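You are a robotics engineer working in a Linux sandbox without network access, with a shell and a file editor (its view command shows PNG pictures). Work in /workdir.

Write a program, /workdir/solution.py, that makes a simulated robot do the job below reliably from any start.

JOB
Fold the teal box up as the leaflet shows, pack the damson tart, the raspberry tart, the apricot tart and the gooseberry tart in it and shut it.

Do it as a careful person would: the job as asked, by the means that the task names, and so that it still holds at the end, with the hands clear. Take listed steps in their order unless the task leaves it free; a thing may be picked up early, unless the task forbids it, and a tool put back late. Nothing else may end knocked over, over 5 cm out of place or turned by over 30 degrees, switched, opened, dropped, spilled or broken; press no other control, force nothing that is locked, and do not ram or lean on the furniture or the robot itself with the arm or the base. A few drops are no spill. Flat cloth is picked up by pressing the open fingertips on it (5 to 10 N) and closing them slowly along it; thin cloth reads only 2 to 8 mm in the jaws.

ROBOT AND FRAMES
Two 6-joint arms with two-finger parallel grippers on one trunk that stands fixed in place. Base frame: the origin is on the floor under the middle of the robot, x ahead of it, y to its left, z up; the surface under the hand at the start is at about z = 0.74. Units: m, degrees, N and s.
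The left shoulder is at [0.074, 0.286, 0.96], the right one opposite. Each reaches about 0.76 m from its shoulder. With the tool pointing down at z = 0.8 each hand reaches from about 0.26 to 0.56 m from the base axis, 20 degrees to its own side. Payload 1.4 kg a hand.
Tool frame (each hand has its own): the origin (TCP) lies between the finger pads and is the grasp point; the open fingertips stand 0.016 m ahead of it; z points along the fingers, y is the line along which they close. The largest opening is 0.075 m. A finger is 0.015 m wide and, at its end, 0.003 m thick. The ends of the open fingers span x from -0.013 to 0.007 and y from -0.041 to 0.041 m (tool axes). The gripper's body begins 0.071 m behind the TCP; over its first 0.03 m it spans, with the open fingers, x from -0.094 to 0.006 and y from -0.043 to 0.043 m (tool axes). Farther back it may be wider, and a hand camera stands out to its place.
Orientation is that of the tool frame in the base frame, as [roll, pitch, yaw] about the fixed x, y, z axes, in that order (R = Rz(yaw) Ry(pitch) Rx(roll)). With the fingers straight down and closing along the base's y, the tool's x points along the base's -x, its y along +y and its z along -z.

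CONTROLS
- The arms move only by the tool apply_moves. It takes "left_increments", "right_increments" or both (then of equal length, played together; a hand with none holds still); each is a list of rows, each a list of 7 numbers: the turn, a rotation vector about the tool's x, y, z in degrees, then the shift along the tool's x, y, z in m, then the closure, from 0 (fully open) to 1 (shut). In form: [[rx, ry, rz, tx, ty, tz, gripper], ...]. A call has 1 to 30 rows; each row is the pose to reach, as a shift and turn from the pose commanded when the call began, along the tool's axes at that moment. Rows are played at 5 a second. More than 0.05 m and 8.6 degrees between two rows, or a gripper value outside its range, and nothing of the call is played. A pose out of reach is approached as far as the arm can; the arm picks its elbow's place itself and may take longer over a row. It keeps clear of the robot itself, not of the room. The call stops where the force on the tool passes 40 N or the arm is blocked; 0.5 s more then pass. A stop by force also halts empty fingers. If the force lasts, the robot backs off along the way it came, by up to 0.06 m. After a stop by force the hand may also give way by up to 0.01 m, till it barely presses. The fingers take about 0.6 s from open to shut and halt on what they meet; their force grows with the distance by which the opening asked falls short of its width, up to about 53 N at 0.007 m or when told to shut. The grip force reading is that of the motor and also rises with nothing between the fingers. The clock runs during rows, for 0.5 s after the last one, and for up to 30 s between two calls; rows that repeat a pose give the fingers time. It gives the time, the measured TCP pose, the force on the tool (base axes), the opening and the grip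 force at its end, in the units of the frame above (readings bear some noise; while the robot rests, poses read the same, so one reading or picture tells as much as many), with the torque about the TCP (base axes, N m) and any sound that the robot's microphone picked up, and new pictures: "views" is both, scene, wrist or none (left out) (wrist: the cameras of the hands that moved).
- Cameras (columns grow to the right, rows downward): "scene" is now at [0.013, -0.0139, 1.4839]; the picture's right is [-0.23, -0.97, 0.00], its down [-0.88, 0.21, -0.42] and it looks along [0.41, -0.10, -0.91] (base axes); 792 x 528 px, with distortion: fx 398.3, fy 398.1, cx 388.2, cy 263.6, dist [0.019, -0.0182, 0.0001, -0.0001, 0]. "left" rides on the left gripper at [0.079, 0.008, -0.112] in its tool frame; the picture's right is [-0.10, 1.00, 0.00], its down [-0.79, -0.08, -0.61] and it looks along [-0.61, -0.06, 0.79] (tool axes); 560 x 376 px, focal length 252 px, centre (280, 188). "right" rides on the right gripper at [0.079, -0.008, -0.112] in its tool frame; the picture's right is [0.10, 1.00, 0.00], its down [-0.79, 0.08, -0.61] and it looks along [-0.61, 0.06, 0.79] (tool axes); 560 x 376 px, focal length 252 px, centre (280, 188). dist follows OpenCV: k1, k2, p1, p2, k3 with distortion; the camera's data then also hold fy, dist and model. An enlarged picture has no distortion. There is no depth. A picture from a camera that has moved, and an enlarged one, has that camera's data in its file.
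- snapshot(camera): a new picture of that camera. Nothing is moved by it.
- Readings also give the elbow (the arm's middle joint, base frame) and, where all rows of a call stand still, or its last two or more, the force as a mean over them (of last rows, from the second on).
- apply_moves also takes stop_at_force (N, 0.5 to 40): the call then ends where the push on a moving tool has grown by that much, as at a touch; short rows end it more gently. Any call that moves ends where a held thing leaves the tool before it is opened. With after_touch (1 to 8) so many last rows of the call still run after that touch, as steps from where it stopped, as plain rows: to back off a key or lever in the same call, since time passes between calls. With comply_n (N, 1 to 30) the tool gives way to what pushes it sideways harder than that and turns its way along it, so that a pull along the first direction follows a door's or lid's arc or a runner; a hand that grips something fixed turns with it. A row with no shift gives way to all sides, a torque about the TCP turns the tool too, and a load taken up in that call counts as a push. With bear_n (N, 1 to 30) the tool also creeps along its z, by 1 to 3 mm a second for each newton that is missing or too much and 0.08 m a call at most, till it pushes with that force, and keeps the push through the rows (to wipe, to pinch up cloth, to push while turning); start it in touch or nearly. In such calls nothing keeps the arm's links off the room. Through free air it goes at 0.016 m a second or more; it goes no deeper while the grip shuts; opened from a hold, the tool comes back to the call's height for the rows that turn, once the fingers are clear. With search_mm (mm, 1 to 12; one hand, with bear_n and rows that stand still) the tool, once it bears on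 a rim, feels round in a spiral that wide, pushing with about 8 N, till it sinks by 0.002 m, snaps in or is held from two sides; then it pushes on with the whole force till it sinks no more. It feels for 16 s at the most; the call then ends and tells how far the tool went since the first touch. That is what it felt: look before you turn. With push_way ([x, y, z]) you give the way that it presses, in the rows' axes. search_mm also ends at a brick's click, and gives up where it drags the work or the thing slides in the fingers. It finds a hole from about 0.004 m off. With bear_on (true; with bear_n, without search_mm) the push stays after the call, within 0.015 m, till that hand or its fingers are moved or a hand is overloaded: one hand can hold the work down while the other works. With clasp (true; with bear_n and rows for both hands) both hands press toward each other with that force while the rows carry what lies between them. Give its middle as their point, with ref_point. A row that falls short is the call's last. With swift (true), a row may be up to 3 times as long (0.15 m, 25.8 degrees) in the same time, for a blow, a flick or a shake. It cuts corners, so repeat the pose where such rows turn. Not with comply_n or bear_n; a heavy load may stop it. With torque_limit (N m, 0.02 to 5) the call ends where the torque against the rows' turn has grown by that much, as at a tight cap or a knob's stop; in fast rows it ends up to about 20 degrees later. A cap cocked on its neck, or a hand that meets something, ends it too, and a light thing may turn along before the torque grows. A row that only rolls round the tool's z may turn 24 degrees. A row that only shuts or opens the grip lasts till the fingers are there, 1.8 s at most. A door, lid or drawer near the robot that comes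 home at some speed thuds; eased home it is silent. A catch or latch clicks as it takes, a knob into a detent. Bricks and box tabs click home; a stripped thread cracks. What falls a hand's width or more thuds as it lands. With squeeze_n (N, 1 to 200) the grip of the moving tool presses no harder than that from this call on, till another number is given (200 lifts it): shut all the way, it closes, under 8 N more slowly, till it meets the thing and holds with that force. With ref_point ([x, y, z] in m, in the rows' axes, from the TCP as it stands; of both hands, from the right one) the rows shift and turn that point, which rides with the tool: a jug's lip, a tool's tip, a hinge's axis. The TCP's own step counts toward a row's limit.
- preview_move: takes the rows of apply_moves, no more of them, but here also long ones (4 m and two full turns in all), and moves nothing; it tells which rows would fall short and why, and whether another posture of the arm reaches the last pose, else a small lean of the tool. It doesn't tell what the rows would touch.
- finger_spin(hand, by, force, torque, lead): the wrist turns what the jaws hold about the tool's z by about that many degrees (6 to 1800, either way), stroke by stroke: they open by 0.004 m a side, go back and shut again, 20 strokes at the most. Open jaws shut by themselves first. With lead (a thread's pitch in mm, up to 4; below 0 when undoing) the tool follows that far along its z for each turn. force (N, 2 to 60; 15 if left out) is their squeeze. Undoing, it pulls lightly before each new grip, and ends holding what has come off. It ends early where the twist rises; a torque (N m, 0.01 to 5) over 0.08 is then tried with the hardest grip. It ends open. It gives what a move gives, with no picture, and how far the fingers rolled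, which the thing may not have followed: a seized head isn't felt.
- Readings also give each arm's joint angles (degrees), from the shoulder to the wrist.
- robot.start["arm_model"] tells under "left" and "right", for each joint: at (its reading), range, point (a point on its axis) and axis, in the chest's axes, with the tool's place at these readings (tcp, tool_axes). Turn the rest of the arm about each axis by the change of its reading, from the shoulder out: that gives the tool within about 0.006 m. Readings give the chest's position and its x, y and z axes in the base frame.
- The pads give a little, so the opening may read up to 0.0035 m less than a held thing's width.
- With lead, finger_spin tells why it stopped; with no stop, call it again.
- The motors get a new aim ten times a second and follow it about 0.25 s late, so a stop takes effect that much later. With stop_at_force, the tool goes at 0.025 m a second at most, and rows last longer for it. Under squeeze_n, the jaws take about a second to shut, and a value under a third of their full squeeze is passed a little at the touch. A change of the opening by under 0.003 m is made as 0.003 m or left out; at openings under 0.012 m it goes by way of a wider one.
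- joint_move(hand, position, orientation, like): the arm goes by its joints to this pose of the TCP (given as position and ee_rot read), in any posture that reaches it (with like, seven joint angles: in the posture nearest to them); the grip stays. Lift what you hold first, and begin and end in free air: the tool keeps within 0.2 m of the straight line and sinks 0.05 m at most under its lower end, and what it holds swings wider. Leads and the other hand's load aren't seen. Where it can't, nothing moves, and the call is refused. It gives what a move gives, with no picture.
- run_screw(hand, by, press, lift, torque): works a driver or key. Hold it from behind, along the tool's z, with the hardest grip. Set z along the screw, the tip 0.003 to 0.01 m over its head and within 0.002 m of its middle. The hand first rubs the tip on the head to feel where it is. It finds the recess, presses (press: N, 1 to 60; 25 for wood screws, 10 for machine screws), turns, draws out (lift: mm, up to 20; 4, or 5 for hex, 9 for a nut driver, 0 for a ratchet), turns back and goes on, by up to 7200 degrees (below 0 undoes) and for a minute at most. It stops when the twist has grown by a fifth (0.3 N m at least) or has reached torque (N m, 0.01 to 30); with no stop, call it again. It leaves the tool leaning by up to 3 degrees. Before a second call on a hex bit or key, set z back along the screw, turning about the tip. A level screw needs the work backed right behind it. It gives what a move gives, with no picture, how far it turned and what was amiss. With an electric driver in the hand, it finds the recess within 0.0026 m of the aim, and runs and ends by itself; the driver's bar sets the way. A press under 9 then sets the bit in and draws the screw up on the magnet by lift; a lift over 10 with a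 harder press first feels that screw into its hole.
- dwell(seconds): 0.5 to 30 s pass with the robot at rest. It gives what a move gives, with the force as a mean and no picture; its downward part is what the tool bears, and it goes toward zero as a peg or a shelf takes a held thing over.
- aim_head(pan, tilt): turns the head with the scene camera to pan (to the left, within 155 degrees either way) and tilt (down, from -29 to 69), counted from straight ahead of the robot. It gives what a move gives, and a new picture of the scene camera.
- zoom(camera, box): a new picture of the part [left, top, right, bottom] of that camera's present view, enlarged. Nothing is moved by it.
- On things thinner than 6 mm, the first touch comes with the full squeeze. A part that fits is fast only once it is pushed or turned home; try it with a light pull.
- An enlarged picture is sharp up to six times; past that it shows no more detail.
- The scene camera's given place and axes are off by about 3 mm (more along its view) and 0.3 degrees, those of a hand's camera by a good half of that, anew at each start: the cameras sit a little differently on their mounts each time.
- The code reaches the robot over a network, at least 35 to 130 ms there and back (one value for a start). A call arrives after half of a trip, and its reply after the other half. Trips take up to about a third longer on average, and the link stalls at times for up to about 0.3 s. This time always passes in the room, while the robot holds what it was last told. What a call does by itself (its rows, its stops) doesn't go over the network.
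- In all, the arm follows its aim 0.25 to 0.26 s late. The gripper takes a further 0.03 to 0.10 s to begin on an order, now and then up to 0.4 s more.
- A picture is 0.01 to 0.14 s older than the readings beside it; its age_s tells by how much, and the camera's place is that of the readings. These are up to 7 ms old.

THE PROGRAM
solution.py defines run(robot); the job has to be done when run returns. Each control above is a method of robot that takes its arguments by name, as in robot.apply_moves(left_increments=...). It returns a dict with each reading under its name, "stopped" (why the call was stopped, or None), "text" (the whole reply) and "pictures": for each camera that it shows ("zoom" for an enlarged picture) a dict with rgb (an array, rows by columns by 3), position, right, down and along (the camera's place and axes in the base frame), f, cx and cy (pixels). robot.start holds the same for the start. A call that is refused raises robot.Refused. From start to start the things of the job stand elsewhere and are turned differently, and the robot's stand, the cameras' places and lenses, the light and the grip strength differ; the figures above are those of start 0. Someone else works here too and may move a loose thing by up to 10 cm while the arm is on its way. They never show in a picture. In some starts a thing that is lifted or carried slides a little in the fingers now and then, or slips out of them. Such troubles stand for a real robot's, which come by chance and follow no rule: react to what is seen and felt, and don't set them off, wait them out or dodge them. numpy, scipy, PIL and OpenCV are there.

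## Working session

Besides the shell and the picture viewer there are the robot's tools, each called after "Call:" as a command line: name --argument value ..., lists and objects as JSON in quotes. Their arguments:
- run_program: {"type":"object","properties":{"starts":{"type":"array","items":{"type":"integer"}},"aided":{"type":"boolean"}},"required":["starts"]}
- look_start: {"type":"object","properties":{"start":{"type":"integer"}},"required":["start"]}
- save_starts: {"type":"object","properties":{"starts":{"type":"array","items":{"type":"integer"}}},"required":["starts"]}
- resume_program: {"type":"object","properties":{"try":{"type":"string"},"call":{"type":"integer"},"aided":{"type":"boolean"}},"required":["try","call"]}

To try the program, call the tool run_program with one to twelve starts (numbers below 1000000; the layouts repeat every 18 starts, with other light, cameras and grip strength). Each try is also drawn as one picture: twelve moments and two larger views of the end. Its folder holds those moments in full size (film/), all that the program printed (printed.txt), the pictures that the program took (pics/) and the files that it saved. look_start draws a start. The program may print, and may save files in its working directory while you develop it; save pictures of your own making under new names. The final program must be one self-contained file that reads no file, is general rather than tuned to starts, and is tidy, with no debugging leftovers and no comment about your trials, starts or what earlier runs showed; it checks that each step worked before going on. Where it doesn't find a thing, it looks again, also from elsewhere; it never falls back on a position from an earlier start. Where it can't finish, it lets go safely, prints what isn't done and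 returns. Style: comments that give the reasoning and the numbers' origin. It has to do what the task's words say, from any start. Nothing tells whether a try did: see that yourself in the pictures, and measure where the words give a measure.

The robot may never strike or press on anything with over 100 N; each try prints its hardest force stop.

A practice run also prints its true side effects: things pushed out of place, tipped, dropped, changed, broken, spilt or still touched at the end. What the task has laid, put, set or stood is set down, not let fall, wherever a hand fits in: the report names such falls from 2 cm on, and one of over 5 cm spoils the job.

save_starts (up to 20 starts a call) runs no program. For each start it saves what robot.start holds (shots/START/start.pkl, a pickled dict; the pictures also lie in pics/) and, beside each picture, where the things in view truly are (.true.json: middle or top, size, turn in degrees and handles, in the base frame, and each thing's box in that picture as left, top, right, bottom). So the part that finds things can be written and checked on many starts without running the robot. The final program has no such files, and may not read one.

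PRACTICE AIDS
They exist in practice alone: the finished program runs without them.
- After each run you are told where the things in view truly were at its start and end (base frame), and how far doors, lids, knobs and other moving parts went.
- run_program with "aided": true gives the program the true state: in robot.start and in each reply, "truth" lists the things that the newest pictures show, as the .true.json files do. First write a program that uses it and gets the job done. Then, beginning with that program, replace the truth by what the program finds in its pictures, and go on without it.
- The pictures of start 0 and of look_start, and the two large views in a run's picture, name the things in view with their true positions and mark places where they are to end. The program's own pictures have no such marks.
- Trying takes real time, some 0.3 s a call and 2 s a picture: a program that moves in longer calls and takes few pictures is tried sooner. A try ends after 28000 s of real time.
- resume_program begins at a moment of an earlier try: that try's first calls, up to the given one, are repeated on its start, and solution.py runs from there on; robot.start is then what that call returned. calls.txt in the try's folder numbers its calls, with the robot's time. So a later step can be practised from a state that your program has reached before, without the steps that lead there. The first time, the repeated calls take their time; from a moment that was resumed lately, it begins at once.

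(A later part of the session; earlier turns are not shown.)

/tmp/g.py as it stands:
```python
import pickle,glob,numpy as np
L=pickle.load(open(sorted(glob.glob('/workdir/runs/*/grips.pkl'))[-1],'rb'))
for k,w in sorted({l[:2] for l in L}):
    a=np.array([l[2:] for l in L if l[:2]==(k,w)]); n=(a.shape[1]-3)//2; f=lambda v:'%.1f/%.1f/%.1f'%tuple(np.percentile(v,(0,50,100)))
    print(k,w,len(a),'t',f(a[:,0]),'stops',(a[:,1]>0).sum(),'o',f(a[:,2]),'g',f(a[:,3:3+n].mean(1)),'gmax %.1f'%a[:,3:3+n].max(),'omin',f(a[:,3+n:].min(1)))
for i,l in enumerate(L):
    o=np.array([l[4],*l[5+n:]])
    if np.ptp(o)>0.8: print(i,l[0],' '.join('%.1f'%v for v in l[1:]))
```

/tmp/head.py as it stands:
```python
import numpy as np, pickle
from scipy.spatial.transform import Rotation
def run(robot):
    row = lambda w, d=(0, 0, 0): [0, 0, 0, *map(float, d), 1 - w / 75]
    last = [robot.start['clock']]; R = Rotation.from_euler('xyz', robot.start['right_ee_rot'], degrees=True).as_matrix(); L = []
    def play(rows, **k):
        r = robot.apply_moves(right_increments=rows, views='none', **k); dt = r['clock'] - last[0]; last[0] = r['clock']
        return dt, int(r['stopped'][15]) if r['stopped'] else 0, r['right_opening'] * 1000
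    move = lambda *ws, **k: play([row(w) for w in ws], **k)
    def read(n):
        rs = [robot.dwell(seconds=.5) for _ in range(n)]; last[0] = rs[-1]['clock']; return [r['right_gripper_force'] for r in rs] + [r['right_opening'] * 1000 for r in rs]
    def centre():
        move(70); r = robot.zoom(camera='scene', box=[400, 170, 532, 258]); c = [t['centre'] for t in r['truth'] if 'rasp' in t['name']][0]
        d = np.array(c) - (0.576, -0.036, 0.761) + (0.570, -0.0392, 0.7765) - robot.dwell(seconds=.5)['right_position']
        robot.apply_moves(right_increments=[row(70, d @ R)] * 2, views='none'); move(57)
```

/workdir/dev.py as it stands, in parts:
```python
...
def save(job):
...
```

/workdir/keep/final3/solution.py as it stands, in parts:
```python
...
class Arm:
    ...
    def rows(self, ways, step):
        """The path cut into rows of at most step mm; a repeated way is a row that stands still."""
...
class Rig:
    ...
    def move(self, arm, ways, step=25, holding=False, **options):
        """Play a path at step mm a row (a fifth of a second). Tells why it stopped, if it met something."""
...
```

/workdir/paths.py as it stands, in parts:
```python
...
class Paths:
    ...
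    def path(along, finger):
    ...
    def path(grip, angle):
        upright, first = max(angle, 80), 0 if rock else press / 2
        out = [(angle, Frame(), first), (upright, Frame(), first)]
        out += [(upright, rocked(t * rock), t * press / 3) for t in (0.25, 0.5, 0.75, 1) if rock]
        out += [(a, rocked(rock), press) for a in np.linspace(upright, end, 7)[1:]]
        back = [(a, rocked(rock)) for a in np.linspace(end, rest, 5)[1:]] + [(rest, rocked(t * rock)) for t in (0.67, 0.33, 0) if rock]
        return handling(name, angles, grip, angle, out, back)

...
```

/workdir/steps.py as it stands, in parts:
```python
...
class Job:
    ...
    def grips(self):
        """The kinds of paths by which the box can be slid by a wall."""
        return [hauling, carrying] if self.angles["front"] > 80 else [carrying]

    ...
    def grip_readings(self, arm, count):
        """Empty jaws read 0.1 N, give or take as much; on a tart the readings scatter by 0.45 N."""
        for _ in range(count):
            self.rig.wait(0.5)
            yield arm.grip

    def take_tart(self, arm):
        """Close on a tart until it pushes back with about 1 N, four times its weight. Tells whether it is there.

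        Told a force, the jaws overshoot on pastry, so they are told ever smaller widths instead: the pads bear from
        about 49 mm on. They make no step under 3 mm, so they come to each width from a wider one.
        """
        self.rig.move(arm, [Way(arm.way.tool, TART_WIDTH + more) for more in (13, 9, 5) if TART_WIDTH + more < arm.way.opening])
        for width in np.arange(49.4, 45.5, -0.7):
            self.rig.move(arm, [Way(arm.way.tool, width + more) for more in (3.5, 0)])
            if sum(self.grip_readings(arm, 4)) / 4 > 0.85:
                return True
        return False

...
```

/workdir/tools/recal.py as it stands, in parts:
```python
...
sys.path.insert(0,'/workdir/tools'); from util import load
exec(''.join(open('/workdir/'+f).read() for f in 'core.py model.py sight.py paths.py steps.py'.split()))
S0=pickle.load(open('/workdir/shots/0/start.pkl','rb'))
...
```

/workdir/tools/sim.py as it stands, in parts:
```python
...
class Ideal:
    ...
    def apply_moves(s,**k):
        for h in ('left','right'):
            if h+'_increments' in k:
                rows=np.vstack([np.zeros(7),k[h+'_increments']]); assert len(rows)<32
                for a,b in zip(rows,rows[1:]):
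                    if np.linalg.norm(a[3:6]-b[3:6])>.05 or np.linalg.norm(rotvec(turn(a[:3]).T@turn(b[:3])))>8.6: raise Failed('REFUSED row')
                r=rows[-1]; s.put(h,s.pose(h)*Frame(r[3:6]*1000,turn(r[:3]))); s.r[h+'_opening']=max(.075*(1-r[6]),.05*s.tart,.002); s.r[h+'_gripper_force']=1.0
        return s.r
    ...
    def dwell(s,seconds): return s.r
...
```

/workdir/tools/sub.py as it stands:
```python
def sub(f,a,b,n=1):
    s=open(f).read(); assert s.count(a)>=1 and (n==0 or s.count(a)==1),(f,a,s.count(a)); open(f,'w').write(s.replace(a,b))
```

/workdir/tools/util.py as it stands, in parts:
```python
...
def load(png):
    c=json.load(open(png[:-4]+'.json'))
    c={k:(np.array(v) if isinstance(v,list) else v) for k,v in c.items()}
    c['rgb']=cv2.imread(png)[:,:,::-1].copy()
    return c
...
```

Call:
resume_program --try "120_start141" --call 583 --aided true

```text
start 141: the program ran to its end; ended at 2386 s after 883 calls; force stops 0; side effects: sr tart raspberry broken; picture: runs/126_start141/film.png
truly, at the start (base frame, m): teal box middle [0.328, 0.155, 0.741], turned -5.0 degrees; damson tart middle [0.567, -0.12, 0.761], turned 84.0 degrees; teal box inside top [0.328, 0.157, 0.743], turned -5.0 degrees; raspberry tart middle [0.576, -0.036, 0.761], turned 107.0 degrees; apricot tart middle [0.477, -0.11, 0.761], turned 130.0 degrees; gooseberry tart middle [0.487, -0.026, 0.761], turned 153.0 degrees; teal box left front ear middle [0.213, 0.052, 0.741], turned to -0.0 degrees (shut 90.0, open 0.0); teal box front wall middle [0.318, 0.045, 0.741], turned to -0.0 degrees (shut 90.0, open 0.0); teal box left side middle [0.222, 0.164, 0.741], turned to 0.0 degrees (shut 90.0, open 0.0); teal box wall top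 middle [0.316, 0.018, 0.741], turned to -0.0 degrees (shut 90.0, open 0.0); teal box inner wall middle [0.314, -0.009, 0.741], turned to 0.0 degrees (shut 90.0, open 0.0); teal box right front ear middle [0.424, 0.035, 0.741], turned to -0.0 degrees (shut 90.0, open 0.0); teal box right side middle [0.433, 0.147, 0.741], turned to 0.0 degrees (shut 90.0, open 0.0); teal box left back ear middle [0.232, 0.274, 0.741], turned to 0.0 degrees (shut 90.0, open 0.0); teal box back wall middle [0.337, 0.266, 0.741], turned to -0.0 degrees (shut 90.0, open 0.0); teal box right back ear middle [0.442, 0.256, 0.741], turned to 0.0 degrees (shut 90.0, open 0.0)
truly, at the end (base frame, m): teal box middle [0.423, 0.143, 0.741], turned 15.0 degrees; damson tart middle [0.451, 0.189, 0.752], turned 84.0 degrees; teal box inside top [0.422, 0.145, 0.743], turned 15.0 degrees; raspberry tart middle [0.583, -0.035, 0.761], turned 108.0 degrees; apricot tart middle [0.477, -0.109, 0.761], turned 130.0 degrees; gooseberry tart middle [0.487, -0.026, 0.761], turned 153.0 degrees; cooling board middle [0.527, -0.072, 0.746], turned 84.0 degrees; teal box front wall middle [0.445, 0.059, 0.766], turned to 89.4 degrees (shut 90.0, open 0.0); teal box wall top middle [0.444, 0.063, 0.79], turned to 86.6 degrees (shut 90.0, open 0.0); teal box inner wall middle [0.443, 0.066, 0.766], turned to 92.5 degrees (shut 90.0, open 0.0); teal box right side middle [0.502, 0.164, 0.766], turned to 89.2 degrees (shut 90.0, open 0.0); teal box left side middle [0.344, 0.123, 0.766], turned to 89.2 degrees (shut 90.0, open 0.0); teal box right back ear middle [0.455, 0.239, 0.766], turned to 87.5 degrees (shut 90.0, open 0.0); teal box left back ear middle [0.348, 0.211, 0.766], turned to 87.0 degrees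 (shut 90.0, open 0.0); teal box back wall middle [0.396, 0.248, 0.753], turned to 27.8 degrees (shut 90.0, open 0.0); teal box lid flap middle [0.354, 0.407, 0.856], turned to 71.3 degrees (shut 90.0, open 0.0)
truly, parts that move: teal box left front ear turns from 90 (shut) to 0 (open) degrees: -0 at the start, -0 to -0 on the way, -0 at the end; teal box front wall turns from 90 (shut) to 0 (open) degrees: -0 at the start, -0 to 89.4 on the way, 89.4 at the end; teal box left side turns from 90 (shut) to 0 (open) degrees: 0 at the start, 0 to 89.2 on the way, 89.2 at the end; teal box wall top turns from 90 (shut) to 0 (open) degrees: -0 at the start, -0 to 86.6 on the way, 86.6 at the end; teal box inner wall turns from 90 (shut) to 0 (open) degrees: 0 at the start, 0 to 92.5 on the way, 92.5 at the end; teal box right front ear turns from 90 (shut) to 0 (open) degrees: -0 at the start, -0 to -0 on the way, -0 at the end; teal box right side turns from 90 (shut) to 0 (open) degrees: 0 at the start, 0 to 89.2 on the way, 89.2 at the end; teal box left back ear turns from 90 (shut) to 0 (open) degrees: 0 at the start, 0 to 87 on the way, 87 at the end
{'name': 'raspberry tart', 'centre': [0.576, -0.036, 0.761], 'size': [0.052, 0.051, 0.018], 'yaw': 107.0, 'tilt': 0, 'foot_top_z': [0.752, 0.77]}
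{'name': 'raspberry tart', 'centre': [0.583, -0.035, 0.761], 'size': [0.052, 0.051, 0.018], 'yaw': 108.0, 'tilt': 0, 'foot_top_z': [0.752, 0.771]}
```

```bash
cd /workdir && python3 /tmp/g.py | head -30; python3 - <<'E'
import pickle,glob,numpy as np
L=pickle.load(open(sorted(glob.glob('/workdir/runs/*/grips.pkl'))[-1],'rb'))
print(' '.join('%.1f@%.1f'%(np.mean(l[5:8]),l[-1]) for l in L[:12]+L[12::8]))
E
```

```text
D 45.6 160 t 1.1/1.3/5.9 stops 57 o 37.2/45.2/46.9 g 0.3/1.0/4.8 gmax 12.8 omin 43.9/45.2/45.8
0 D 45.6 1.2 0.0 43.3 0.0 1.1 0.9 45.2 45.4 45.4
4 D 45.6 1.6 3.0 46.0 0.7 0.7 0.8 45.2 45.2 45.2
108 D 45.6 1.3 3.0 37.2 1.3 1.3 0.7 45.2 45.2 45.2
155 D 45.6 1.9 0.0 46.9 0.0 0.8 0.9 45.8 45.8 45.8
156 D 45.6 1.9 0.0 46.7 0.1 2.4 0.4 46.0 46.2 45.6
159 D 45.6 1.1 0.0 43.9 12.8 0.7 1.0 46.5 45.2 45.2
0.7@45.4 0.9@45.6 1.5@44.1 1.5@43.9 0.7@45.2 0.6@45.4 0.7@45.6 0.6@45.8 1.3@43.9 1.4@44.1 0.6@45.4 0.8@45.4 0.6@45.8 1.3@43.9 1.4@43.9 1.4@43.9 1.0@45.6 0.5@45.6 0.9@45.6 1.5@43.9 1.2@44.1 1.1@43.9 1.4@43.9 1.2@43.9 1.1@45.2 1.3@43.9 0.7@45.4 1.2@43.9 0.8@45.6 1.4@43.9 1.0@45.6
```

```bash
cd /workdir && sed -n 575,600p runs/120_start141/calls.txt | cut -c1-220; cat /tmp/head.py > solution.py && cat >> solution.py <<'E'
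    print(robot.start['right_opening'], robot.start['right_position'], robot.start['right_force'])
    move(70)
E
```

```text
575 1429.1 s apply_moves
576 1429.8 s joint_move
577 1429.9 s zoom
578 1430.0 s zoom
579 1438.7 s apply_moves
580 1441.0 s apply_moves
581 1442.0 s dwell
582 1442.1 s zoom
583 1443.9 s apply_moves
584 1445.2 s apply_moves
585 1446.3 s apply_moves
586 1447.3 s dwell
587 1448.4 s dwell
588 1449.4 s dwell
589 1450.5 s dwell
590 1452.2 s apply_moves
591 1453.3 s dwell
592 1454.3 s dwell
593 1455.4 s dwell
594 1456.4 s dwell
595 1458.1 s apply_moves
596 1459.2 s dwell
597 1460.2 s dwell
598 1461.3 s dwell
599 1462.3 s dwell
600 1464.2 s apply_moves
```

Call:
resume_program --try "120_start141" --call 583 --aided true

```text
start 141: the program ran to its end; ended at 1445 s after 1 calls; force stops 0; side effects: none; picture: runs/127_start141/film.png
truly, at the start (base frame, m): teal box middle [0.328, 0.155, 0.741], turned -5.0 degrees; damson tart middle [0.567, -0.12, 0.761], turned 84.0 degrees; teal box inside top [0.328, 0.157, 0.743], turned -5.0 degrees; raspberry tart middle [0.576, -0.036, 0.761], turned 107.0 degrees; apricot tart middle [0.477, -0.11, 0.761], turned 130.0 degrees; gooseberry tart middle [0.487, -0.026, 0.761], turned 153.0 degrees; teal box left front ear middle [0.213, 0.052, 0.741], turned to -0.0 degrees (shut 90.0, open 0.0); teal box front wall middle [0.318, 0.045, 0.741], turned to -0.0 degrees (shut 90.0, open 0.0); teal box left side middle [0.222, 0.164, 0.741], turned to 0.0 degrees (shut 90.0, open 0.0); teal box wall top middle [0.316, 0.018, 0.741], turned to -0.0 degrees (shut 90.0, open 0.0); teal box inner wall middle [0.314, -0.009, 0.741], turned to 0.0 degrees (shut 90.0, open 0.0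); teal box right front ear middle [0.424, 0.035, 0.741], turned to -0.0 degrees (shut 90.0, open 0.0); teal box right side middle [0.433, 0.147, 0.741], turned to 0.0 degrees (shut 90.0, open 0.0); teal box left back ear middle [0.232, 0.274, 0.741], turned to 0.0 degrees (shut 90.0, open 0.0); teal box back wall middle [0.337, 0.266, 0.741], turned to -0.0 degrees (shut 90.0, open 0.0); teal box right back ear middle [0.442, 0.256, 0.741], turned to 0.0 degrees (shut 90.0, open 0.0)
truly, at the end (base frame, m): teal box middle [0.423, 0.143, 0.741], turned 15.0 degrees; damson tart middle [0.451, 0.189, 0.752], turned 84.0 degrees; teal box inside top [0.422, 0.145, 0.743], turned 15.0 degrees; raspberry tart middle [0.576, -0.036, 0.761], turned 107.0 degrees; apricot tart middle [0.477, -0.11, 0.761], turned 130.0 degrees; gooseberry tart middle [0.487, -0.026, 0.761], turned 153.0 degrees; cooling board middle [0.527, -0.073, 0.746], turned 84.0 degrees; teal box front wall middle [0.445, 0.059, 0.766], turned to 89.4 degrees (shut 90.0, open 0.0); teal box wall top middle [0.444, 0.063, 0.79], turned to 86.6 degrees (shut 90.0, open 0.0); teal box inner wall middle [0.443, 0.066, 0.766], turned to 92.5 degrees (shut 90.0, open 0.0); teal box right side middle [0.502, 0.164, 0.766], turned to 89.2 degrees (shut 90.0, open 0.0); teal box left side middle [0.344, 0.123, 0.766], turned to 89.2 degrees (shut 90.0, open 0.0); teal box right back ear middle [0.455, 0.239, 0.766], turned to 87.5 degrees (shut 90.0, open 0.0); teal box left back ear middle [0.348, 0.211, 0.766], turned to 87.0 degrees (shut 90.0, open 0.0); teal box back wall middle [0.396, 0.248, 0.753], turned to 27.8 degrees (shut 90.0, open 0.0); teal box lid flap middle [0.354, 0.407, 0.856], turned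 to 71.3 degrees (shut 90.0, open 0.0)
truly, parts that move: teal box left front ear turns from 90 (shut) to 0 (open) degrees: -0 at the start, -0 to -0 on the way, -0 at the end; teal box front wall turns from 90 (shut) to 0 (open) degrees: -0 at the start, -0 to 89.4 on the way, 89.4 at the end; teal box left side turns from 90 (shut) to 0 (open) degrees: 0 at the start, 0 to 89.2 on the way, 89.2 at the end; teal box wall top turns from 90 (shut) to 0 (open) degrees: -0 at the start, -0 to 86.6 on the way, 86.6 at the end; teal box inner wall turns from 90 (shut) to 0 (open) degrees: 0 at the start, 0 to 92.5 on the way, 92.5 at the end; teal box right front ear turns from 90 (shut) to 0 (open) degrees: -0 at the start, -0 to -0 on the way, -0 at the end; teal box right side turns from 90 (shut) to 0 (open) degrees: 0 at the start, 0 to 89.2 on the way, 89.2 at the end; teal box left back ear turns from 90 (shut) to 0 (open) degrees: 0 at the start, 0 to 87 on the way, 87 at the end
0.0749 [0.5682, -0.0397, 0.7769] [-3.0, -0.8, 2.0]
```

```bash
cd /workdir && cat > /tmp/head2.py <<'E'
import numpy as np, pickle
from scipy.spatial.transform import Rotation
def run(robot):
    row = lambda w, d=(0, 0, 0): [0, 0, 0, *map(float, d), 1 - w / 75]
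    last = [robot.start['clock']]; R = Rotation.from_euler('xyz', robot.start['right_ee_rot'], degrees=True).as_matrix()
    def move(*ws, **k):
        r = robot.apply_moves(right_increments=[row(w) for w in ws], views='none', **k); dt = r['clock'] - last[0]; last[0] = r['clock']
        return '%.1f>%.1f(%.1fs%s)' % (ws[-1], r['right_opening'] * 1000, dt, '!' if r['stopped'] else '')
    def read(n):
        rs = [robot.dwell(seconds=.5) for _ in range(n)]; last[0] = rs[-1]['clock']
        return '%.1fN@%.1f' % (np.mean([r['right_gripper_force'] for r in rs]), rs[-1]['right_opening'] * 1000)
    def over(d):
        move(68); d = np.array([*d, 0]); up = np.array([0, 0, .04])
        robot.apply_moves(right_increments=[row(68, v @ R) for v in (up / 2, up, up + d / 3, up + d * 2 / 3, up + d, up + d, up + d, up * .6 + d, up * .3 + d, d, d)], views='none'); move(68)
    NEXT = [None, (-.089, .010), (-.010, -.084)]
E
cat /tmp/head2.py > solution.py && cat >> solution.py <<'E'
    move(65, squeeze_n=200)
    for name, d, deep in zip(('rasp', 'goose', 'apricot'), NEXT, (44, 45.6, 47)):
        if d: over(d)
        move(61, 57)
        print(name, *[move(w + 3.5, w) + read(6) for w in (49.4, 48.7, 48, deep, 48, deep, 48, deep)])
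    move(70)
E
```

```text
(no output)
```

Call:
resume_program --try "120_start141" --call 583

```text
start 141: the program ran to its end; ended at 1651 s after 179 calls; force stops 0; side effects: sr tart raspberry broken; picture: runs/128_start141/film.png
truly, at the start (base frame, m): teal box middle [0.328, 0.155, 0.741], turned -5.0 degrees; damson tart middle [0.567, -0.12, 0.761], turned 84.0 degrees; teal box inside top [0.328, 0.157, 0.743], turned -5.0 degrees; raspberry tart middle [0.576, -0.036, 0.761], turned 107.0 degrees; apricot tart middle [0.477, -0.11, 0.761], turned 130.0 degrees; gooseberry tart middle [0.487, -0.026, 0.761], turned 153.0 degrees; teal box left front ear middle [0.213, 0.052, 0.741], turned to -0.0 degrees (shut 90.0, open 0.0); teal box front wall middle [0.318, 0.045, 0.741], turned to -0.0 degrees (shut 90.0, open 0.0); teal box left side middle [0.222, 0.164, 0.741], turned to 0.0 degrees (shut 90.0, open 0.0); teal box wall top middle [0.316, 0.018, 0.741], turned to -0.0 degrees (shut 90.0, open 0.0); teal box inner wall middle [0.314, -0.009, 0.741], turned to 0.0 degrees (shut 90.0, open 0.0); teal box right front ear middle [0.424, 0.035, 0.741], turned to -0.0 degrees (shut 90.0, open 0.0); teal box right side middle [0.433, 0.147, 0.741], turned to 0.0 degrees (shut 90.0, open 0.0); teal box left back ear middle [0.232, 0.274, 0.741], turned to 0.0 degrees (shut 90.0, open 0.0); teal box back wall middle [0.337, 0.266, 0.741], turned to -0.0 degrees (shut 90.0, open 0.0); teal box right back ear middle [0.442, 0.256, 0.741], turned to 0.0 degrees (shut 90.0, open 0.0)
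truly, at the end (base frame, m): teal box middle [0.423, 0.143, 0.741], turned 15.0 degrees; damson tart middle [0.451, 0.189, 0.752], turned 84.0 degrees; teal box inside top [0.422, 0.145, 0.743], turned 15.0 degrees; raspberry tart middle [0.576, -0.036, 0.761], turned 107.0 degrees; apricot tart middle [0.477, -0.11, 0.761], turned 130.0 degrees; gooseberry tart middle [0.487, -0.025, 0.761], turned 152.0 degrees; cooling board middle [0.527, -0.073, 0.746], turned 84.0 degrees; teal box front wall middle [0.445, 0.059, 0.766], turned to 89.4 degrees (shut 90.0, open 0.0); teal box wall top middle [0.444, 0.063, 0.79], turned to 86.6 degrees (shut 90.0, open 0.0); teal box inner wall middle [0.443, 0.066, 0.766], turned to 92.5 degrees (shut 90.0, open 0.0); teal box left side middle [0.344, 0.123, 0.766], turned to 89.2 degrees (shut 90.0, open 0.0); teal box right side middle [0.502, 0.164, 0.766], turned to 89.2 degrees (shut 90.0, open 0.0); teal box lid flap middle [0.354, 0.407, 0.856], turned to 71.3 degrees (shut 90.0, open 0.0); teal box left back ear middle [0.348, 0.211, 0.766], turned to 87.0 degrees (shut 90.0, open 0.0); teal box right back ear middle [0.455, 0.239, 0.766], turned to 87.5 degrees (shut 90.0, open 0.0); teal box back wall middle [0.396, 0.248, 0.753], turned to 27.8 degrees (shut 90.0, open 0.0)
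truly, parts that move: teal box left front ear turns from 90 (shut) to 0 (open) degrees: -0 at the start, -0 to -0 on the way, -0 at the end; teal box front wall turns from 90 (shut) to 0 (open) degrees: -0 at the start, -0 to 89.4 on the way, 89.4 at the end; teal box left side turns from 90 (shut) to 0 (open) degrees: 0 at the start, 0 to 89.2 on the way, 89.2 at the end; teal box wall top turns from 90 (shut) to 0 (open) degrees: -0 at the start, -0 to 86.6 on the way, 86.6 at the end; teal box inner wall turns from 90 (shut) to 0 (open) degrees: 0 at the start, 0 to 92.5 on the way, 92.5 at the end; teal box right front ear turns from 90 (shut) to 0 (open) degrees: -0 at the start, -0 to -0 on the way, -0 at the end; teal box right side turns from 90 (shut) to 0 (open) degrees: 0 at the start, 0 to 89.2 on the way, 89.2 at the end; teal box left back ear turns from 90 (shut) to 0 (open) degrees: 0 at the start, 0 to 87 on the way, 87 at the end
rasp 49.4>49.0(1.8s!)0.8N@49.0 48.7>49.0(1.3s)0.6N@49.0 48.0>48.3(1.3s)0.9N@48.3 44.0>42.6(1.1s)4.1N@42.6 48.0>47.7(1.6s)1.1N@47.7 44.0>43.3(6.4s!)3.4N@43.3 48.0>49.0(1.6s)0.5N@47.9 44.0>44.1(6.5s)0.8N@44.1
goose 49.4>49.0(1.1s!)0.8N@49.0 48.7>47.1(1.0s!)1.6N@47.1 48.0>48.1(1.5s!)1.1N@48.3 45.6>44.8(1.2s)2.7N@44.8 48.0>48.1(1.2s)1.1N@48.1 45.6>45.4(1.2s!)2.4N@45.4 48.0>46.9(1.2s!)1.8N@46.7 45.6>45.0(1.3s)2.5N@45.0
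apricot 49.4>49.6(1.3s)0.6N@49.4 48.7>48.6(1.5s)1.1N@48.6 48.0>47.9(1.1s!)1.8N@47.9 47.0>47.1(1.4s!)1.7N@47.1 48.0>46.9(1.3s!)1.8N@46.9 47.0>47.1(1.4s)1.5N@47.1 48.0>45.4(1.4s!)1.6N@47.9 47.0>47.1(1.3s!)1.6N@47.1
```

```bash
cd /workdir && cat > /tmp/head3.py <<'E'
import numpy as np, pickle
from scipy.spatial.transform import Rotation
def run(robot):
    row = lambda w, d=(0, 0, 0): [0, 0, 0, *map(float, d), 1 - w / 75]
    last = [robot.start['clock']]; R = Rotation.from_euler('xyz', robot.start['right_ee_rot'], degrees=True).as_matrix(); log = []; ALL = []
    def play(rows, **k):
        r = robot.apply_moves(right_increments=rows, views='none', **k); dt = r['clock'] - last[0]; last[0] = r['clock']
        log.append('%.1f>%.1f(%.1fs%s)' % (75 - 75 * rows[-1][-1], r['right_opening'] * 1000, dt, '!' + r['stopped'][15] if r['stopped'] else '')); return r['right_opening'] * 1000
    move = lambda *ws, **k: play([row(w) for w in ws], **k)
    def read(n):
        rs = [robot.dwell(seconds=.5) for _ in range(n)]; last[0] = rs[-1]['clock']
        g, o = np.median([r['right_gripper_force'] for r in rs]), [r['right_opening'] * 1000 for r in rs]
        log.append('%.1fN@' % g + '/'.join('%.1f' % v for v in (o if np.ptp(o) > .3 else o[-1:]))); return g, o
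    def over(d):
        move(68); d = np.array([*d, 0]); up = np.array([0, 0, .04])
        play([row(68, v @ R) for v in (up / 2, up, up + d / 3, up + d * 2 / 3, up + d, up + d, up + d, up * .6 + d, up * .3 + d, d, d)])
    def trial(variants, count, widths=(46.6, 46.2, 45.8, 45.4)):
        move(65, squeeze_n=200)
        for d, v in zip([None, (-.089, .010), (-.010, -.084)], variants):
            if d: over(d)
            low = 0; offs = []
            for i in range(count):
                w = widths[i % len(widths)]; move(59); log.clear(); o = v(w); g, os = read(3); ALL.append((v.__name__, w, list(log))); offs.append(os[-1] - w)
                low = low + 1 if os[-1] < 48 and g < 0.48 * (50.5 - os[-1]) - 0.8 else 0
                if len(log) > v.calls + 1 or np.ptp([o, *os]) > 0.6 or o > w + 0.45: print(' ', i, *log)
                if low == 3: break
            print(v.__name__, 'BROKEN at %d' % (i - 2) if low == 3 else 'whole', 'rest-ask', np.round(np.percentile(offs, (0, 10, 50, 90, 100)), 1))
        move(70); pickle.dump(ALL, open('all.pkl', 'wb'))
E
cat /tmp/head3.py > solution.py && cat >> solution.py <<'E'
    def react(w):
        while not -1.7 < (o := move(w + 4, w)) - w < 0.4: pass
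        return o
    def wider(w): return move(w + 4, w, w + 1.2)
    def retell(w):
        o = play([row(w, (.0012, 0, 0))]); return play([row(o + 0.6, (-.0012, 0, 0))])
    react.calls = wider.calls = 1; retell.calls = 2
    trial((react, wider, retell), 56)
E
```

```text
(no output)
```

Call:
resume_program --try "120_start141" --call 583

```text
start 141: the program ran to its end; ended at 1866 s after 391 calls; force stops 0; side effects: sr tart raspberry broken; picture: runs/129_start141/film.png
truly, at the start (base frame, m): teal box middle [0.328, 0.155, 0.741], turned -5.0 degrees; damson tart middle [0.567, -0.12, 0.761], turned 84.0 degrees; teal box inside top [0.328, 0.157, 0.743], turned -5.0 degrees; raspberry tart middle [0.576, -0.036, 0.761], turned 107.0 degrees; apricot tart middle [0.477, -0.11, 0.761], turned 130.0 degrees; gooseberry tart middle [0.487, -0.026, 0.761], turned 153.0 degrees; teal box left front ear middle [0.213, 0.052, 0.741], turned to -0.0 degrees (shut 90.0, open 0.0); teal box front wall middle [0.318, 0.045, 0.741], turned to -0.0 degrees (shut 90.0, open 0.0); teal box left side middle [0.222, 0.164, 0.741], turned to 0.0 degrees (shut 90.0, open 0.0); teal box wall top middle [0.316, 0.018, 0.741], turned to -0.0 degrees (shut 90.0, open 0.0); teal box inner wall middle [0.314, -0.009, 0.741], turned to 0.0 degrees (shut 90.0, open 0.0); teal box right front ear middle [0.424, 0.035, 0.741], turned to -0.0 degrees (shut 90.0, open 0.0); teal box right side middle [0.433, 0.147, 0.741], turned to 0.0 degrees (shut 90.0, open 0.0); teal box left back ear middle [0.232, 0.274, 0.741], turned to 0.0 degrees (shut 90.0, open 0.0); teal box back wall middle [0.337, 0.266, 0.741], turned to -0.0 degrees (shut 90.0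, open 0.0); teal box right back ear middle [0.442, 0.256, 0.741], turned to 0.0 degrees (shut 90.0, open 0.0)
truly, at the end (base frame, m): teal box middle [0.423, 0.143, 0.741], turned 15.0 degrees; damson tart middle [0.451, 0.189, 0.752], turned 84.0 degrees; teal box inside top [0.422, 0.145, 0.743], turned 15.0 degrees; raspberry tart middle [0.577, -0.035, 0.761], turned 107.0 degrees; apricot tart middle [0.485, -0.106, 0.761], turned 124.0 degrees; gooseberry tart middle [0.489, -0.024, 0.761], turned 147.0 degrees; cooling board middle [0.527, -0.073, 0.746], turned 84.0 degrees; teal box front wall middle [0.445, 0.059, 0.766], turned to 89.4 degrees (shut 90.0, open 0.0); teal box wall top middle [0.444, 0.063, 0.79], turned to 86.6 degrees (shut 90.0, open 0.0); teal box inner wall middle [0.443, 0.066, 0.766], turned to 92.5 degrees (shut 90.0, open 0.0); teal box left side middle [0.344, 0.123, 0.766], turned to 89.2 degrees (shut 90.0, open 0.0); teal box right side middle [0.502, 0.164, 0.766], turned to 89.2 degrees (shut 90.0, open 0.0); teal box lid flap middle [0.354, 0.407, 0.856], turned to 71.3 degrees (shut 90.0, open 0.0); teal box left back ear middle [0.348, 0.211, 0.766], turned to 87.0 degrees (shut 90.0, open 0.0); teal box right back ear middle [0.455, 0.239, 0.766], turned to 87.5 degrees (shut 90.0, open 0.0); teal box back wall middle [0.396, 0.248, 0.753], turned to 27.8 degrees (shut 90.0, open 0.0)
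truly, parts that move: teal box left front ear turns from 90 (shut) to 0 (open) degrees: -0 at the start, -0 to -0 on the way, -0 at the end; teal box front wall turns from 90 (shut) to 0 (open) degrees: -0 at the start, -0 to 89.4 on the way, 89.4 at the end; teal box left side turns from 90 (shut) to 0 (open) degrees: 0 at the start, 0 to 89.2 on the way, 89.2 at the end; teal box wall top turns from 90 (shut) to 0 (open) degrees: -0 at the start, -0 to 86.6 on the way, 86.6 at the end; teal box inner wall turns from 90 (shut) to 0 (open) degrees: 0 at the start, 0 to 92.5 on the way, 92.5 at the end; teal box right front ear turns from 90 (shut) to 0 (open) degrees: -0 at the start, -0 to -0 on the way, -0 at the end; teal box right side turns from 90 (shut) to 0 (open) degrees: 0 at the start, 0 to 89.2 on the way, 89.2 at the end; teal box left back ear turns from 90 (shut) to 0 (open) degrees: 0 at the start, 0 to 87 on the way, 87 at the end
  0 46.6>44.6(1.0s!2) 46.6>45.6(1.7s!2) 2.1N@45.6
  1 46.2>43.9(1.0s) 46.2>46.4(0.9s) 1.8N@46.4
  3 45.4>47.9(1.0s!1) 45.4>44.6(1.2s) 3.4N@44.6
  7 45.4>43.1(0.9s!2) 45.4>45.6(1.5s!2) 2.0N@45.6
  19 45.4>43.1(0.9s!2) 45.4>45.6(1.5s) 1.7N@45.6
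react BROKEN at 21 rest-ask [-1.6 -1.5 -1.1  0.2  0.4]
  0 47.8>48.1(1.9s) 0.9N@48.1
  1 47.4>47.9(1.7s) 1.1N@47.1
  2 47.0>46.9(6.7s) 1.3N@46.9
  3 46.6>45.4(1.9s) 1.5N@46.4
  4 47.8>48.3(1.9s) 1.1N@48.3
  5 47.4>46.9(1.9s) 1.2N@47.1
  6 47.0>47.1(1.5s) 1.0N@47.1
  7 46.6>39.3(1.1s!3) 0.8N@46.9
  8 47.8>48.8(1.8s) 0.9N@47.9
  11 46.6>45.0(2.0s) 1.0N@46.5
  13 47.4>47.1(1.7s) 0.9N@47.1
  14 47.0>46.4(1.4s) 0.8N@46.4
  15 46.6>46.9(1.9s) 0.7N@46.9
  16 47.8>47.1(1.3s) 1.3N@47.1
  18 47.0>47.3(1.9s) 0.7N@47.5
  19 46.6>46.4(1.9s) 0.9N@46.4
  21 47.4>48.1(1.8s) 0.7N@47.1
wider BROKEN at 19 rest-ask [-0.4  0.   0.9  1.5  1.7]
retell BROKEN at 22 rest-ask [-1.5 -0.9  0.   0.2  0.4]
```

```bash
cd /workdir && python3 - <<'E'
import pickle
A=pickle.load(open('runs/129_start141/all.pkl','rb'))
for a in A:
    if a[0]=='retell': print(*a[2])
for a in A[15:24]: print(a[0],*a[2])
E
```

```text
46.6>46.5(1.1s!1) 47.1>46.5(0.8s) 1.8N@46.5
46.2>45.0(1.5s!1) 45.6>45.0(0.8s) 2.9N@45.0
45.8>45.4(0.8s) 46.0>45.0(0.9s!1) 3.2N@45.0
45.4>45.4(1.2s!1) 46.0>45.4(0.8s) 2.5N@45.4
46.6>46.7(0.8s) 47.3>46.7(0.7s) 1.5N@46.7
46.2>46.2(1.2s!1) 46.8>46.2(0.7s) 2.2N@46.2
45.8>45.0(1.6s!1) 45.6>45.0(0.7s) 2.7N@45.0
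45.4>45.4(1.2s!1) 46.0>45.4(0.7s) 2.6N@45.4
46.6>46.7(1.3s) 47.3>46.7(0.7s) 1.8N@46.7
46.2>46.2(1.1s!1) 46.8>46.2(0.8s) 2.1N@46.2
45.8>44.8(0.9s!1) 45.4>44.8(0.8s) 2.8N@44.8
45.4>45.4(0.7s) 46.0>45.4(0.8s) 2.5N@45.4
46.6>46.7(0.8s) 47.3>46.7(0.7s) 1.8N@46.7
46.2>46.2(1.2s!1) 46.8>46.2(0.7s) 2.2N@46.2
45.8>44.1(1.0s!1) 44.7>44.3(0.8s) 3.7N@44.3
45.4>45.8(0.7s) 46.4>45.8(0.8s) 2.4N@45.8
46.6>46.0(1.0s!1) 46.6>46.0(0.8s) 2.3N@46.0
46.2>46.4(1.2s) 47.0>46.4(0.8s) 2.3N@46.4
45.8>46.0(1.2s!1) 46.6>46.0(0.7s) 2.3N@46.0
45.4>45.4(0.8s) 46.0>45.4(0.7s) 2.8N@45.4
46.6>46.7(1.9s!1) 47.3>46.7(0.7s) 2.0N@46.7
46.2>46.2(1.2s!1) 46.8>46.2(0.7s) 2.2N@46.2
45.8>46.4(1.5s!1) 47.0>46.2(0.7s) 0.7N@46.2
45.4>45.4(0.8s) 46.0>45.4(0.7s) 1.3N@45.4
46.6>46.5(1.2s!1) 47.1>46.5(0.8s) 0.6N@46.5
react 45.4>44.3(1.2s!2) 3.4N@44.3
react 46.6>45.0(1.0s) 2.3N@45.0
react 46.2>44.6(1.1s) 2.8N@44.8
react 45.8>44.6(1.2s) 2.9N@44.6
react 45.4>43.1(0.9s!2) 45.4>45.6(1.5s) 1.7N@45.6
react 46.6>45.2(0.9s!2) 2.4N@45.2
react 46.2>46.0(2.3s) 0.8N@46.0
react 45.8>44.3(1.2s!2) 1.4N@44.3
react 45.4>45.4(1.1s) 0.9N@45.4
```

```bash
cd /workdir && cat /tmp/head3.py > solution.py && cat >> solution.py <<'E'
    move(65, squeeze_n=200)
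    for d, w in zip([None, (-.089, .010), (-.010, -.084)], (49.4, 48.4, 49.4)):
        if d: over(d)
        G = []; O = []
        for i in range(100):
            move(57); log.clear(); o = move(w + 3.5, w); g, os = read(2); G.append(g); O.append(os[-1]); ALL.append(list(log))
            if np.ptp([o, *os]) > 0.6 or o < w - 1.9: print(' ', i, *log)
        print(w, 'force by tens', np.reshape(G, (10, -1)).mean(1).round(1), 'rest', np.percentile(O, (0, 10, 50, 90, 100)).round(1), 'stops', sum('!' in a[0] for a in ALL[-100:]))
    move(70); pickle.dump(ALL, open('all.pkl', 'wb'))
E
```

```text
(no output)
```

Call:
resume_program --try "120_start141" --call 583

```text
start 141: the program ran to its end; ended at 2716 s after 1206 calls; force stops 0; side effects: none; picture: runs/130_start141/film.png
truly, at the start (base frame, m): teal box middle [0.328, 0.155, 0.741], turned -5.0 degrees; damson tart middle [0.567, -0.12, 0.761], turned 84.0 degrees; teal box inside top [0.328, 0.157, 0.743], turned -5.0 degrees; raspberry tart middle [0.576, -0.036, 0.761], turned 107.0 degrees; apricot tart middle [0.477, -0.11, 0.761], turned 130.0 degrees; gooseberry tart middle [0.487, -0.026, 0.761], turned 153.0 degrees; teal box left front ear middle [0.213, 0.052, 0.741], turned to -0.0 degrees (shut 90.0, open 0.0); teal box front wall middle [0.318, 0.045, 0.741], turned to -0.0 degrees (shut 90.0, open 0.0); teal box left side middle [0.222, 0.164, 0.741], turned to 0.0 degrees (shut 90.0, open 0.0); teal box wall top middle [0.316, 0.018, 0.741], turned to -0.0 degrees (shut 90.0, open 0.0); teal box inner wall middle [0.314, -0.009, 0.741], turned to 0.0 degrees (shut 90.0, open 0.0); teal box right front ear middle [0.424, 0.035, 0.741], turned to -0.0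 degrees (shut 90.0, open 0.0); teal box right side middle [0.433, 0.147, 0.741], turned to 0.0 degrees (shut 90.0, open 0.0); teal box left back ear middle [0.232, 0.274, 0.741], turned to 0.0 degrees (shut 90.0, open 0.0); teal box back wall middle [0.337, 0.266, 0.741], turned to -0.0 degrees (shut 90.0, open 0.0); teal box right back ear middle [0.442, 0.256, 0.741], turned to 0.0 degrees (shut 90.0, open 0.0)
truly, at the end (base frame, m): teal box middle [0.423, 0.143, 0.741], turned 15.0 degrees; damson tart middle [0.451, 0.189, 0.752], turned 84.0 degrees; teal box inside top [0.422, 0.145, 0.743], turned 15.0 degrees; raspberry tart middle [0.576, -0.035, 0.761], turned 107.0 degrees; apricot tart middle [0.481, -0.111, 0.761], turned 120.0 degrees; gooseberry tart middle [0.487, -0.026, 0.761], turned 152.0 degrees; cooling board middle [0.527, -0.073, 0.746], turned 84.0 degrees; teal box front wall middle [0.445, 0.059, 0.766], turned to 89.4 degrees (shut 90.0, open 0.0); teal box wall top middle [0.444, 0.063, 0.79], turned to 86.6 degrees (shut 90.0, open 0.0); teal box inner wall middle [0.443, 0.066, 0.766], turned to 92.5 degrees (shut 90.0, open 0.0); teal box left side middle [0.344, 0.123, 0.766], turned to 89.2 degrees (shut 90.0, open 0.0); teal box right side middle [0.502, 0.164, 0.766], turned to 89.2 degrees (shut 90.0, open 0.0); teal box lid flap middle [0.354, 0.407, 0.856], turned to 71.3 degrees (shut 90.0, open 0.0); teal box left back ear middle [0.348, 0.211, 0.766], turned to 87.0 degrees (shut 90.0, open 0.0); teal box right back ear middle [0.455, 0.239, 0.766], turned to 87.5 degrees (shut 90.0, open 0.0); teal box back wall middle [0.396, 0.248, 0.753], turned to 27.8 degrees (shut 90.0, open 0.0)
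truly, parts that move: teal box left front ear turns from 90 (shut) to 0 (open) degrees: -0 at the start, -0 to -0 on the way, -0 at the end; teal box front wall turns from 90 (shut) to 0 (open) degrees: -0 at the start, -0 to 89.4 on the way, 89.4 at the end; teal box left side turns from 90 (shut) to 0 (open) degrees: 0 at the start, 0 to 89.2 on the way, 89.2 at the end; teal box wall top turns from 90 (shut) to 0 (open) degrees: -0 at the start, -0 to 86.6 on the way, 86.6 at the end; teal box inner wall turns from 90 (shut) to 0 (open) degrees: 0 at the start, 0 to 92.5 on the way, 92.5 at the end; teal box right front ear turns from 90 (shut) to 0 (open) degrees: -0 at the start, -0 to -0 on the way, -0 at the end; teal box right side turns from 90 (shut) to 0 (open) degrees: 0 at the start, 0 to 89.2 on the way, 89.2 at the end; teal box left back ear turns from 90 (shut) to 0 (open) degrees: 0 at the start, 0 to 87 on the way, 87 at the end
  41 49.4>41.4(0.9s) 0.6N@49.8
  44 49.4>47.5(1.2s) 1.0N@48.6/49.2
  50 49.4>47.3(1.2s) 0.4N@48.6
  51 49.4>47.3(1.2s) 0.9N@48.6
  54 49.4>47.3(1.4s) 0.2N@48.5/49.8
  56 49.4>47.3(1.2s) 4.0N@48.8/49.6
  58 49.4>47.3(1.0s) 0.4N@50.3/48.5
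  59 49.4>47.3(0.9s) 0.2N@50.3/49.2
  64 49.4>50.3(1.7s) 0.8N@49.4
  65 49.4>50.3(1.7s) 0.4N@49.4
  69 49.4>47.3(1.2s) 6.7N@50.0/48.5
  71 49.4>47.3(1.2s) 4.5N@49.0/49.4
  74 49.4>50.3(1.7s) 0.5N@49.4
  77 49.4>50.3(1.8s) 0.6N@49.4
  80 49.4>50.3(1.8s) 0.3N@49.4
  83 49.4>47.3(0.9s) 0.4N@50.3/49.4
49.4 force by tens [1.  1.  0.7 0.9 0.6 0.8 1.  0.9 0.5 0.4] rest [47.9 48.1 49.4 49.8 49.8] stops 27
48.4 force by tens [1.2 1.3 1.3 1.2 1.2 1.3 1.4 1.3 1.3 1.2] rest [46.7 46.9 48.3 48.5 48.6] stops 50
  7 49.4>47.3(1.1s) 5.5N@48.5/49.2
  28 49.4>50.5(1.7s) 0.2N@49.8
  69 49.4>47.5(1.1s) 4.9N@49.2/48.6
  83 49.4>50.5(1.7s) 0.6N@48.6
49.4 force by tens [1.4 0.5 0.4 0.4 0.5 0.4 0.8 0.4 0.4 0.6] rest [47.9 49.2 49.4 49.6 49.8] stops 5
```

```bash
cd /workdir && cat runs/120_start148/printed.txt | head -20; ls runs/120_start148 runs/120_start148/film; ls runs/120_start148/pics | grep png | tr '\n' ' ' | cut -c1-1800; grep -v "apply_moves$\|zoom$\|dwell$\|joint_move$" runs/120_start148/calls.txt | head -30
```

```text
raising the sides: the left hand lost its hold
Gave up (Failed('rolling the front wall over')). Not done: rolling the front wall over, turning the back ears in, loosening the wings, raising the back wall, folding the wings and the flap, packing the damson tart, packing the raspberry tart, packing the apricot tart, packing the gooseberry tart, shutting the lid.
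runs/120_start148:
calls.txt
film
film.png
pics
printed.txt
solution.py

runs/120_start148/film:
00_0s.png
01_53s.png
02_108s.png
03_178s.png
04_284s.png
05_458s.png
06_766s.png
07_946s.png
08_1164s.png
09_1438s.png
10_1770s.png
11_2140s.png
000_left.png 000_right.png 000_scene.png 009_scene.png 010_zoom.png 011_zoom.png 012_zoom.png 013_zoom.png 017_zoom.png 020_zoom.png 024_zoom.png 027_zoom.png 031_zoom.png 035_zoom.png 038_zoom.png 042_zoom.png 046_zoom.png 050_zoom.png 055_zoom.png 059_zoom.png 064_zoom.png 065_zoom.png 068_zoom.png 069_zoom.png 074_zoom.png 078_zoom.png 081_zoom.png 085_zoom.png 088_zoom.png 092_zoom.png 095_zoom.png 099_zoom.png 102_zoom.png 106_zoom.png 111_zoom.png 114_zoom.png 119_zoom.png 120_zoom.png 123_zoom.png 124_zoom.png 128_zoom.png 148_zoom.png 149_zoom.png 153_zoom.png 165_zoom.png 166_zoom.png 170_zoom.png 189_zoom.png 190_zoom.png 194_zoom.png 205_zoom.png 206_zoom.png 210_zoom.png 224_zoom.png 225_zoom.png 228_zoom.png 235_zoom.png 236_zoom.png 240_zoom.png 250_zoom.png 252_zoom.png 255_zoom.png 268_zoom.png 269_zoom.png 273_zoom.png 284_zoom.png 285_zoom.png 289_zoom.png 302_zoom.png 303_zoom.png 306_zoom.png 316_zoom.png 317_zoom.png 320_zoom.png 332_zoom.png 333_zoom.png 336_zoom.png 349_zoom.png 350_zoom.png 353_zoom.png 366_zoom.png 367_zoom.png 371_zoom.png 382_zoom.png 383_zoom.png 387_zoom.png 399_zoom.png 400_zoom.png 404_zoom.png 415_zoom.png 416_zoom.png 419_zoom.png 432_zoom.png 433_zoom.png 435_zoom.png 477_zoom.png 478_zoom.png 480_zoom.png 522_zoom.png 523_zoom.png 525_zoom.png 567_zoom.png 568_zoom.png 570_zoom.png 609_zoom.png 610_zoom.png 612_zoom.png 651_zoom.png 652_zoom.png 655_zoom.png 694_zoom.png 695_zoom.png 697_zoom.png 736_zoom.png 737_zoom.png 739_zoom.png 778_zoom.png 779_zoom.png 781_zoom.png 820_zoom.png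 821_zoom.png 824_zoom.png 835_zoom.png 836_zoom.png 840_zoom.png 878_zoom.png 879_zoom.png 882_zoom.png 921_zoom.png 922_zoom.png 925_zoom.png 964_zoom.png 965_zoom.png 
7 20.1 s aim_head
```

```bash
cd /workdir && python3 - <<'E'
import sys; sys.path.insert(0,'tools')
from sub import sub
sub('steps.py','''        Told a force, the jaws overshoot on pastry, so they are told ever smaller widths instead: the pads bear from
        about 49 mm on. They make no step under 3 mm, so they come to each width from a wider one.
''','''        Told a force, or a width far under the tart's, the jaws now and then overshoot and crush it. The pads bear from
        about 50.5 mm on, with 0.5 N a mm. The jaws make no step under 3 mm, so they come to each width from a wider one.
''')
sub('steps.py','''        for width in np.arange(49.4, 45.5, -0.7):''','''        for width in (48.4, 47.2, 46):''')
sub('steps.py','''sum(self.grip_readings(arm, 4)) / 4 > 0.85''','''sum(self.grip_readings(arm, 6)) / 6 > 0.7''')
E
python3 - <<'E'
from PIL import Image
d='/workdir/runs/120_start148/pics/'
ims=[Image.open(d+'%d_zoom.png'%n) for n in (416,433,478,523)]
w=760
ims=[i.resize((w,int(i.height*w/i.width))) for i in ims]
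h=max(i.height for i in ims)
m=Image.new('RGB',(2*w,2*h))
for k,i in enumerate(ims): m.paste(i,(k%2*w,k//2*h))
m.save('/tmp/a.png')
E
sed -n 433,478p runs/120_start148/calls.txt | awk '{printf "%s:%s%s ", $1,$2,($4=="apply_moves"?"":substr($4,1,1))}'
```

```text
433:1063.1 434:1064.7 435:1066.0 436:1067.2 437:1068.4 438:1069.3 439:1070.3 440:1071.3 441:1073.0 442:1074.8 443:1075.8 444:1076.6 445:1085.1d 446:1086.1 447:1086.8 448:1089.4 449:1090.8 450:1092.0 451:1093.5 452:1094.9 453:1096.3 454:1097.5 455:1099.0 456:1100.4 457:1101.8 458:1103.5 459:1104.3 460:1105.7 461:1106.6 462:1112.7 463:1113.4j 464:1120.1 465:1125.1 466:1125.9j 467:1125.9z 468:1126.1z 469:1141.6 470:1141.6z 471:1143.2 472:1145.5 473:1148.2 474:1155.0 475:1159.2 476:1161.3 477:1162.9 478:1164.2 
```

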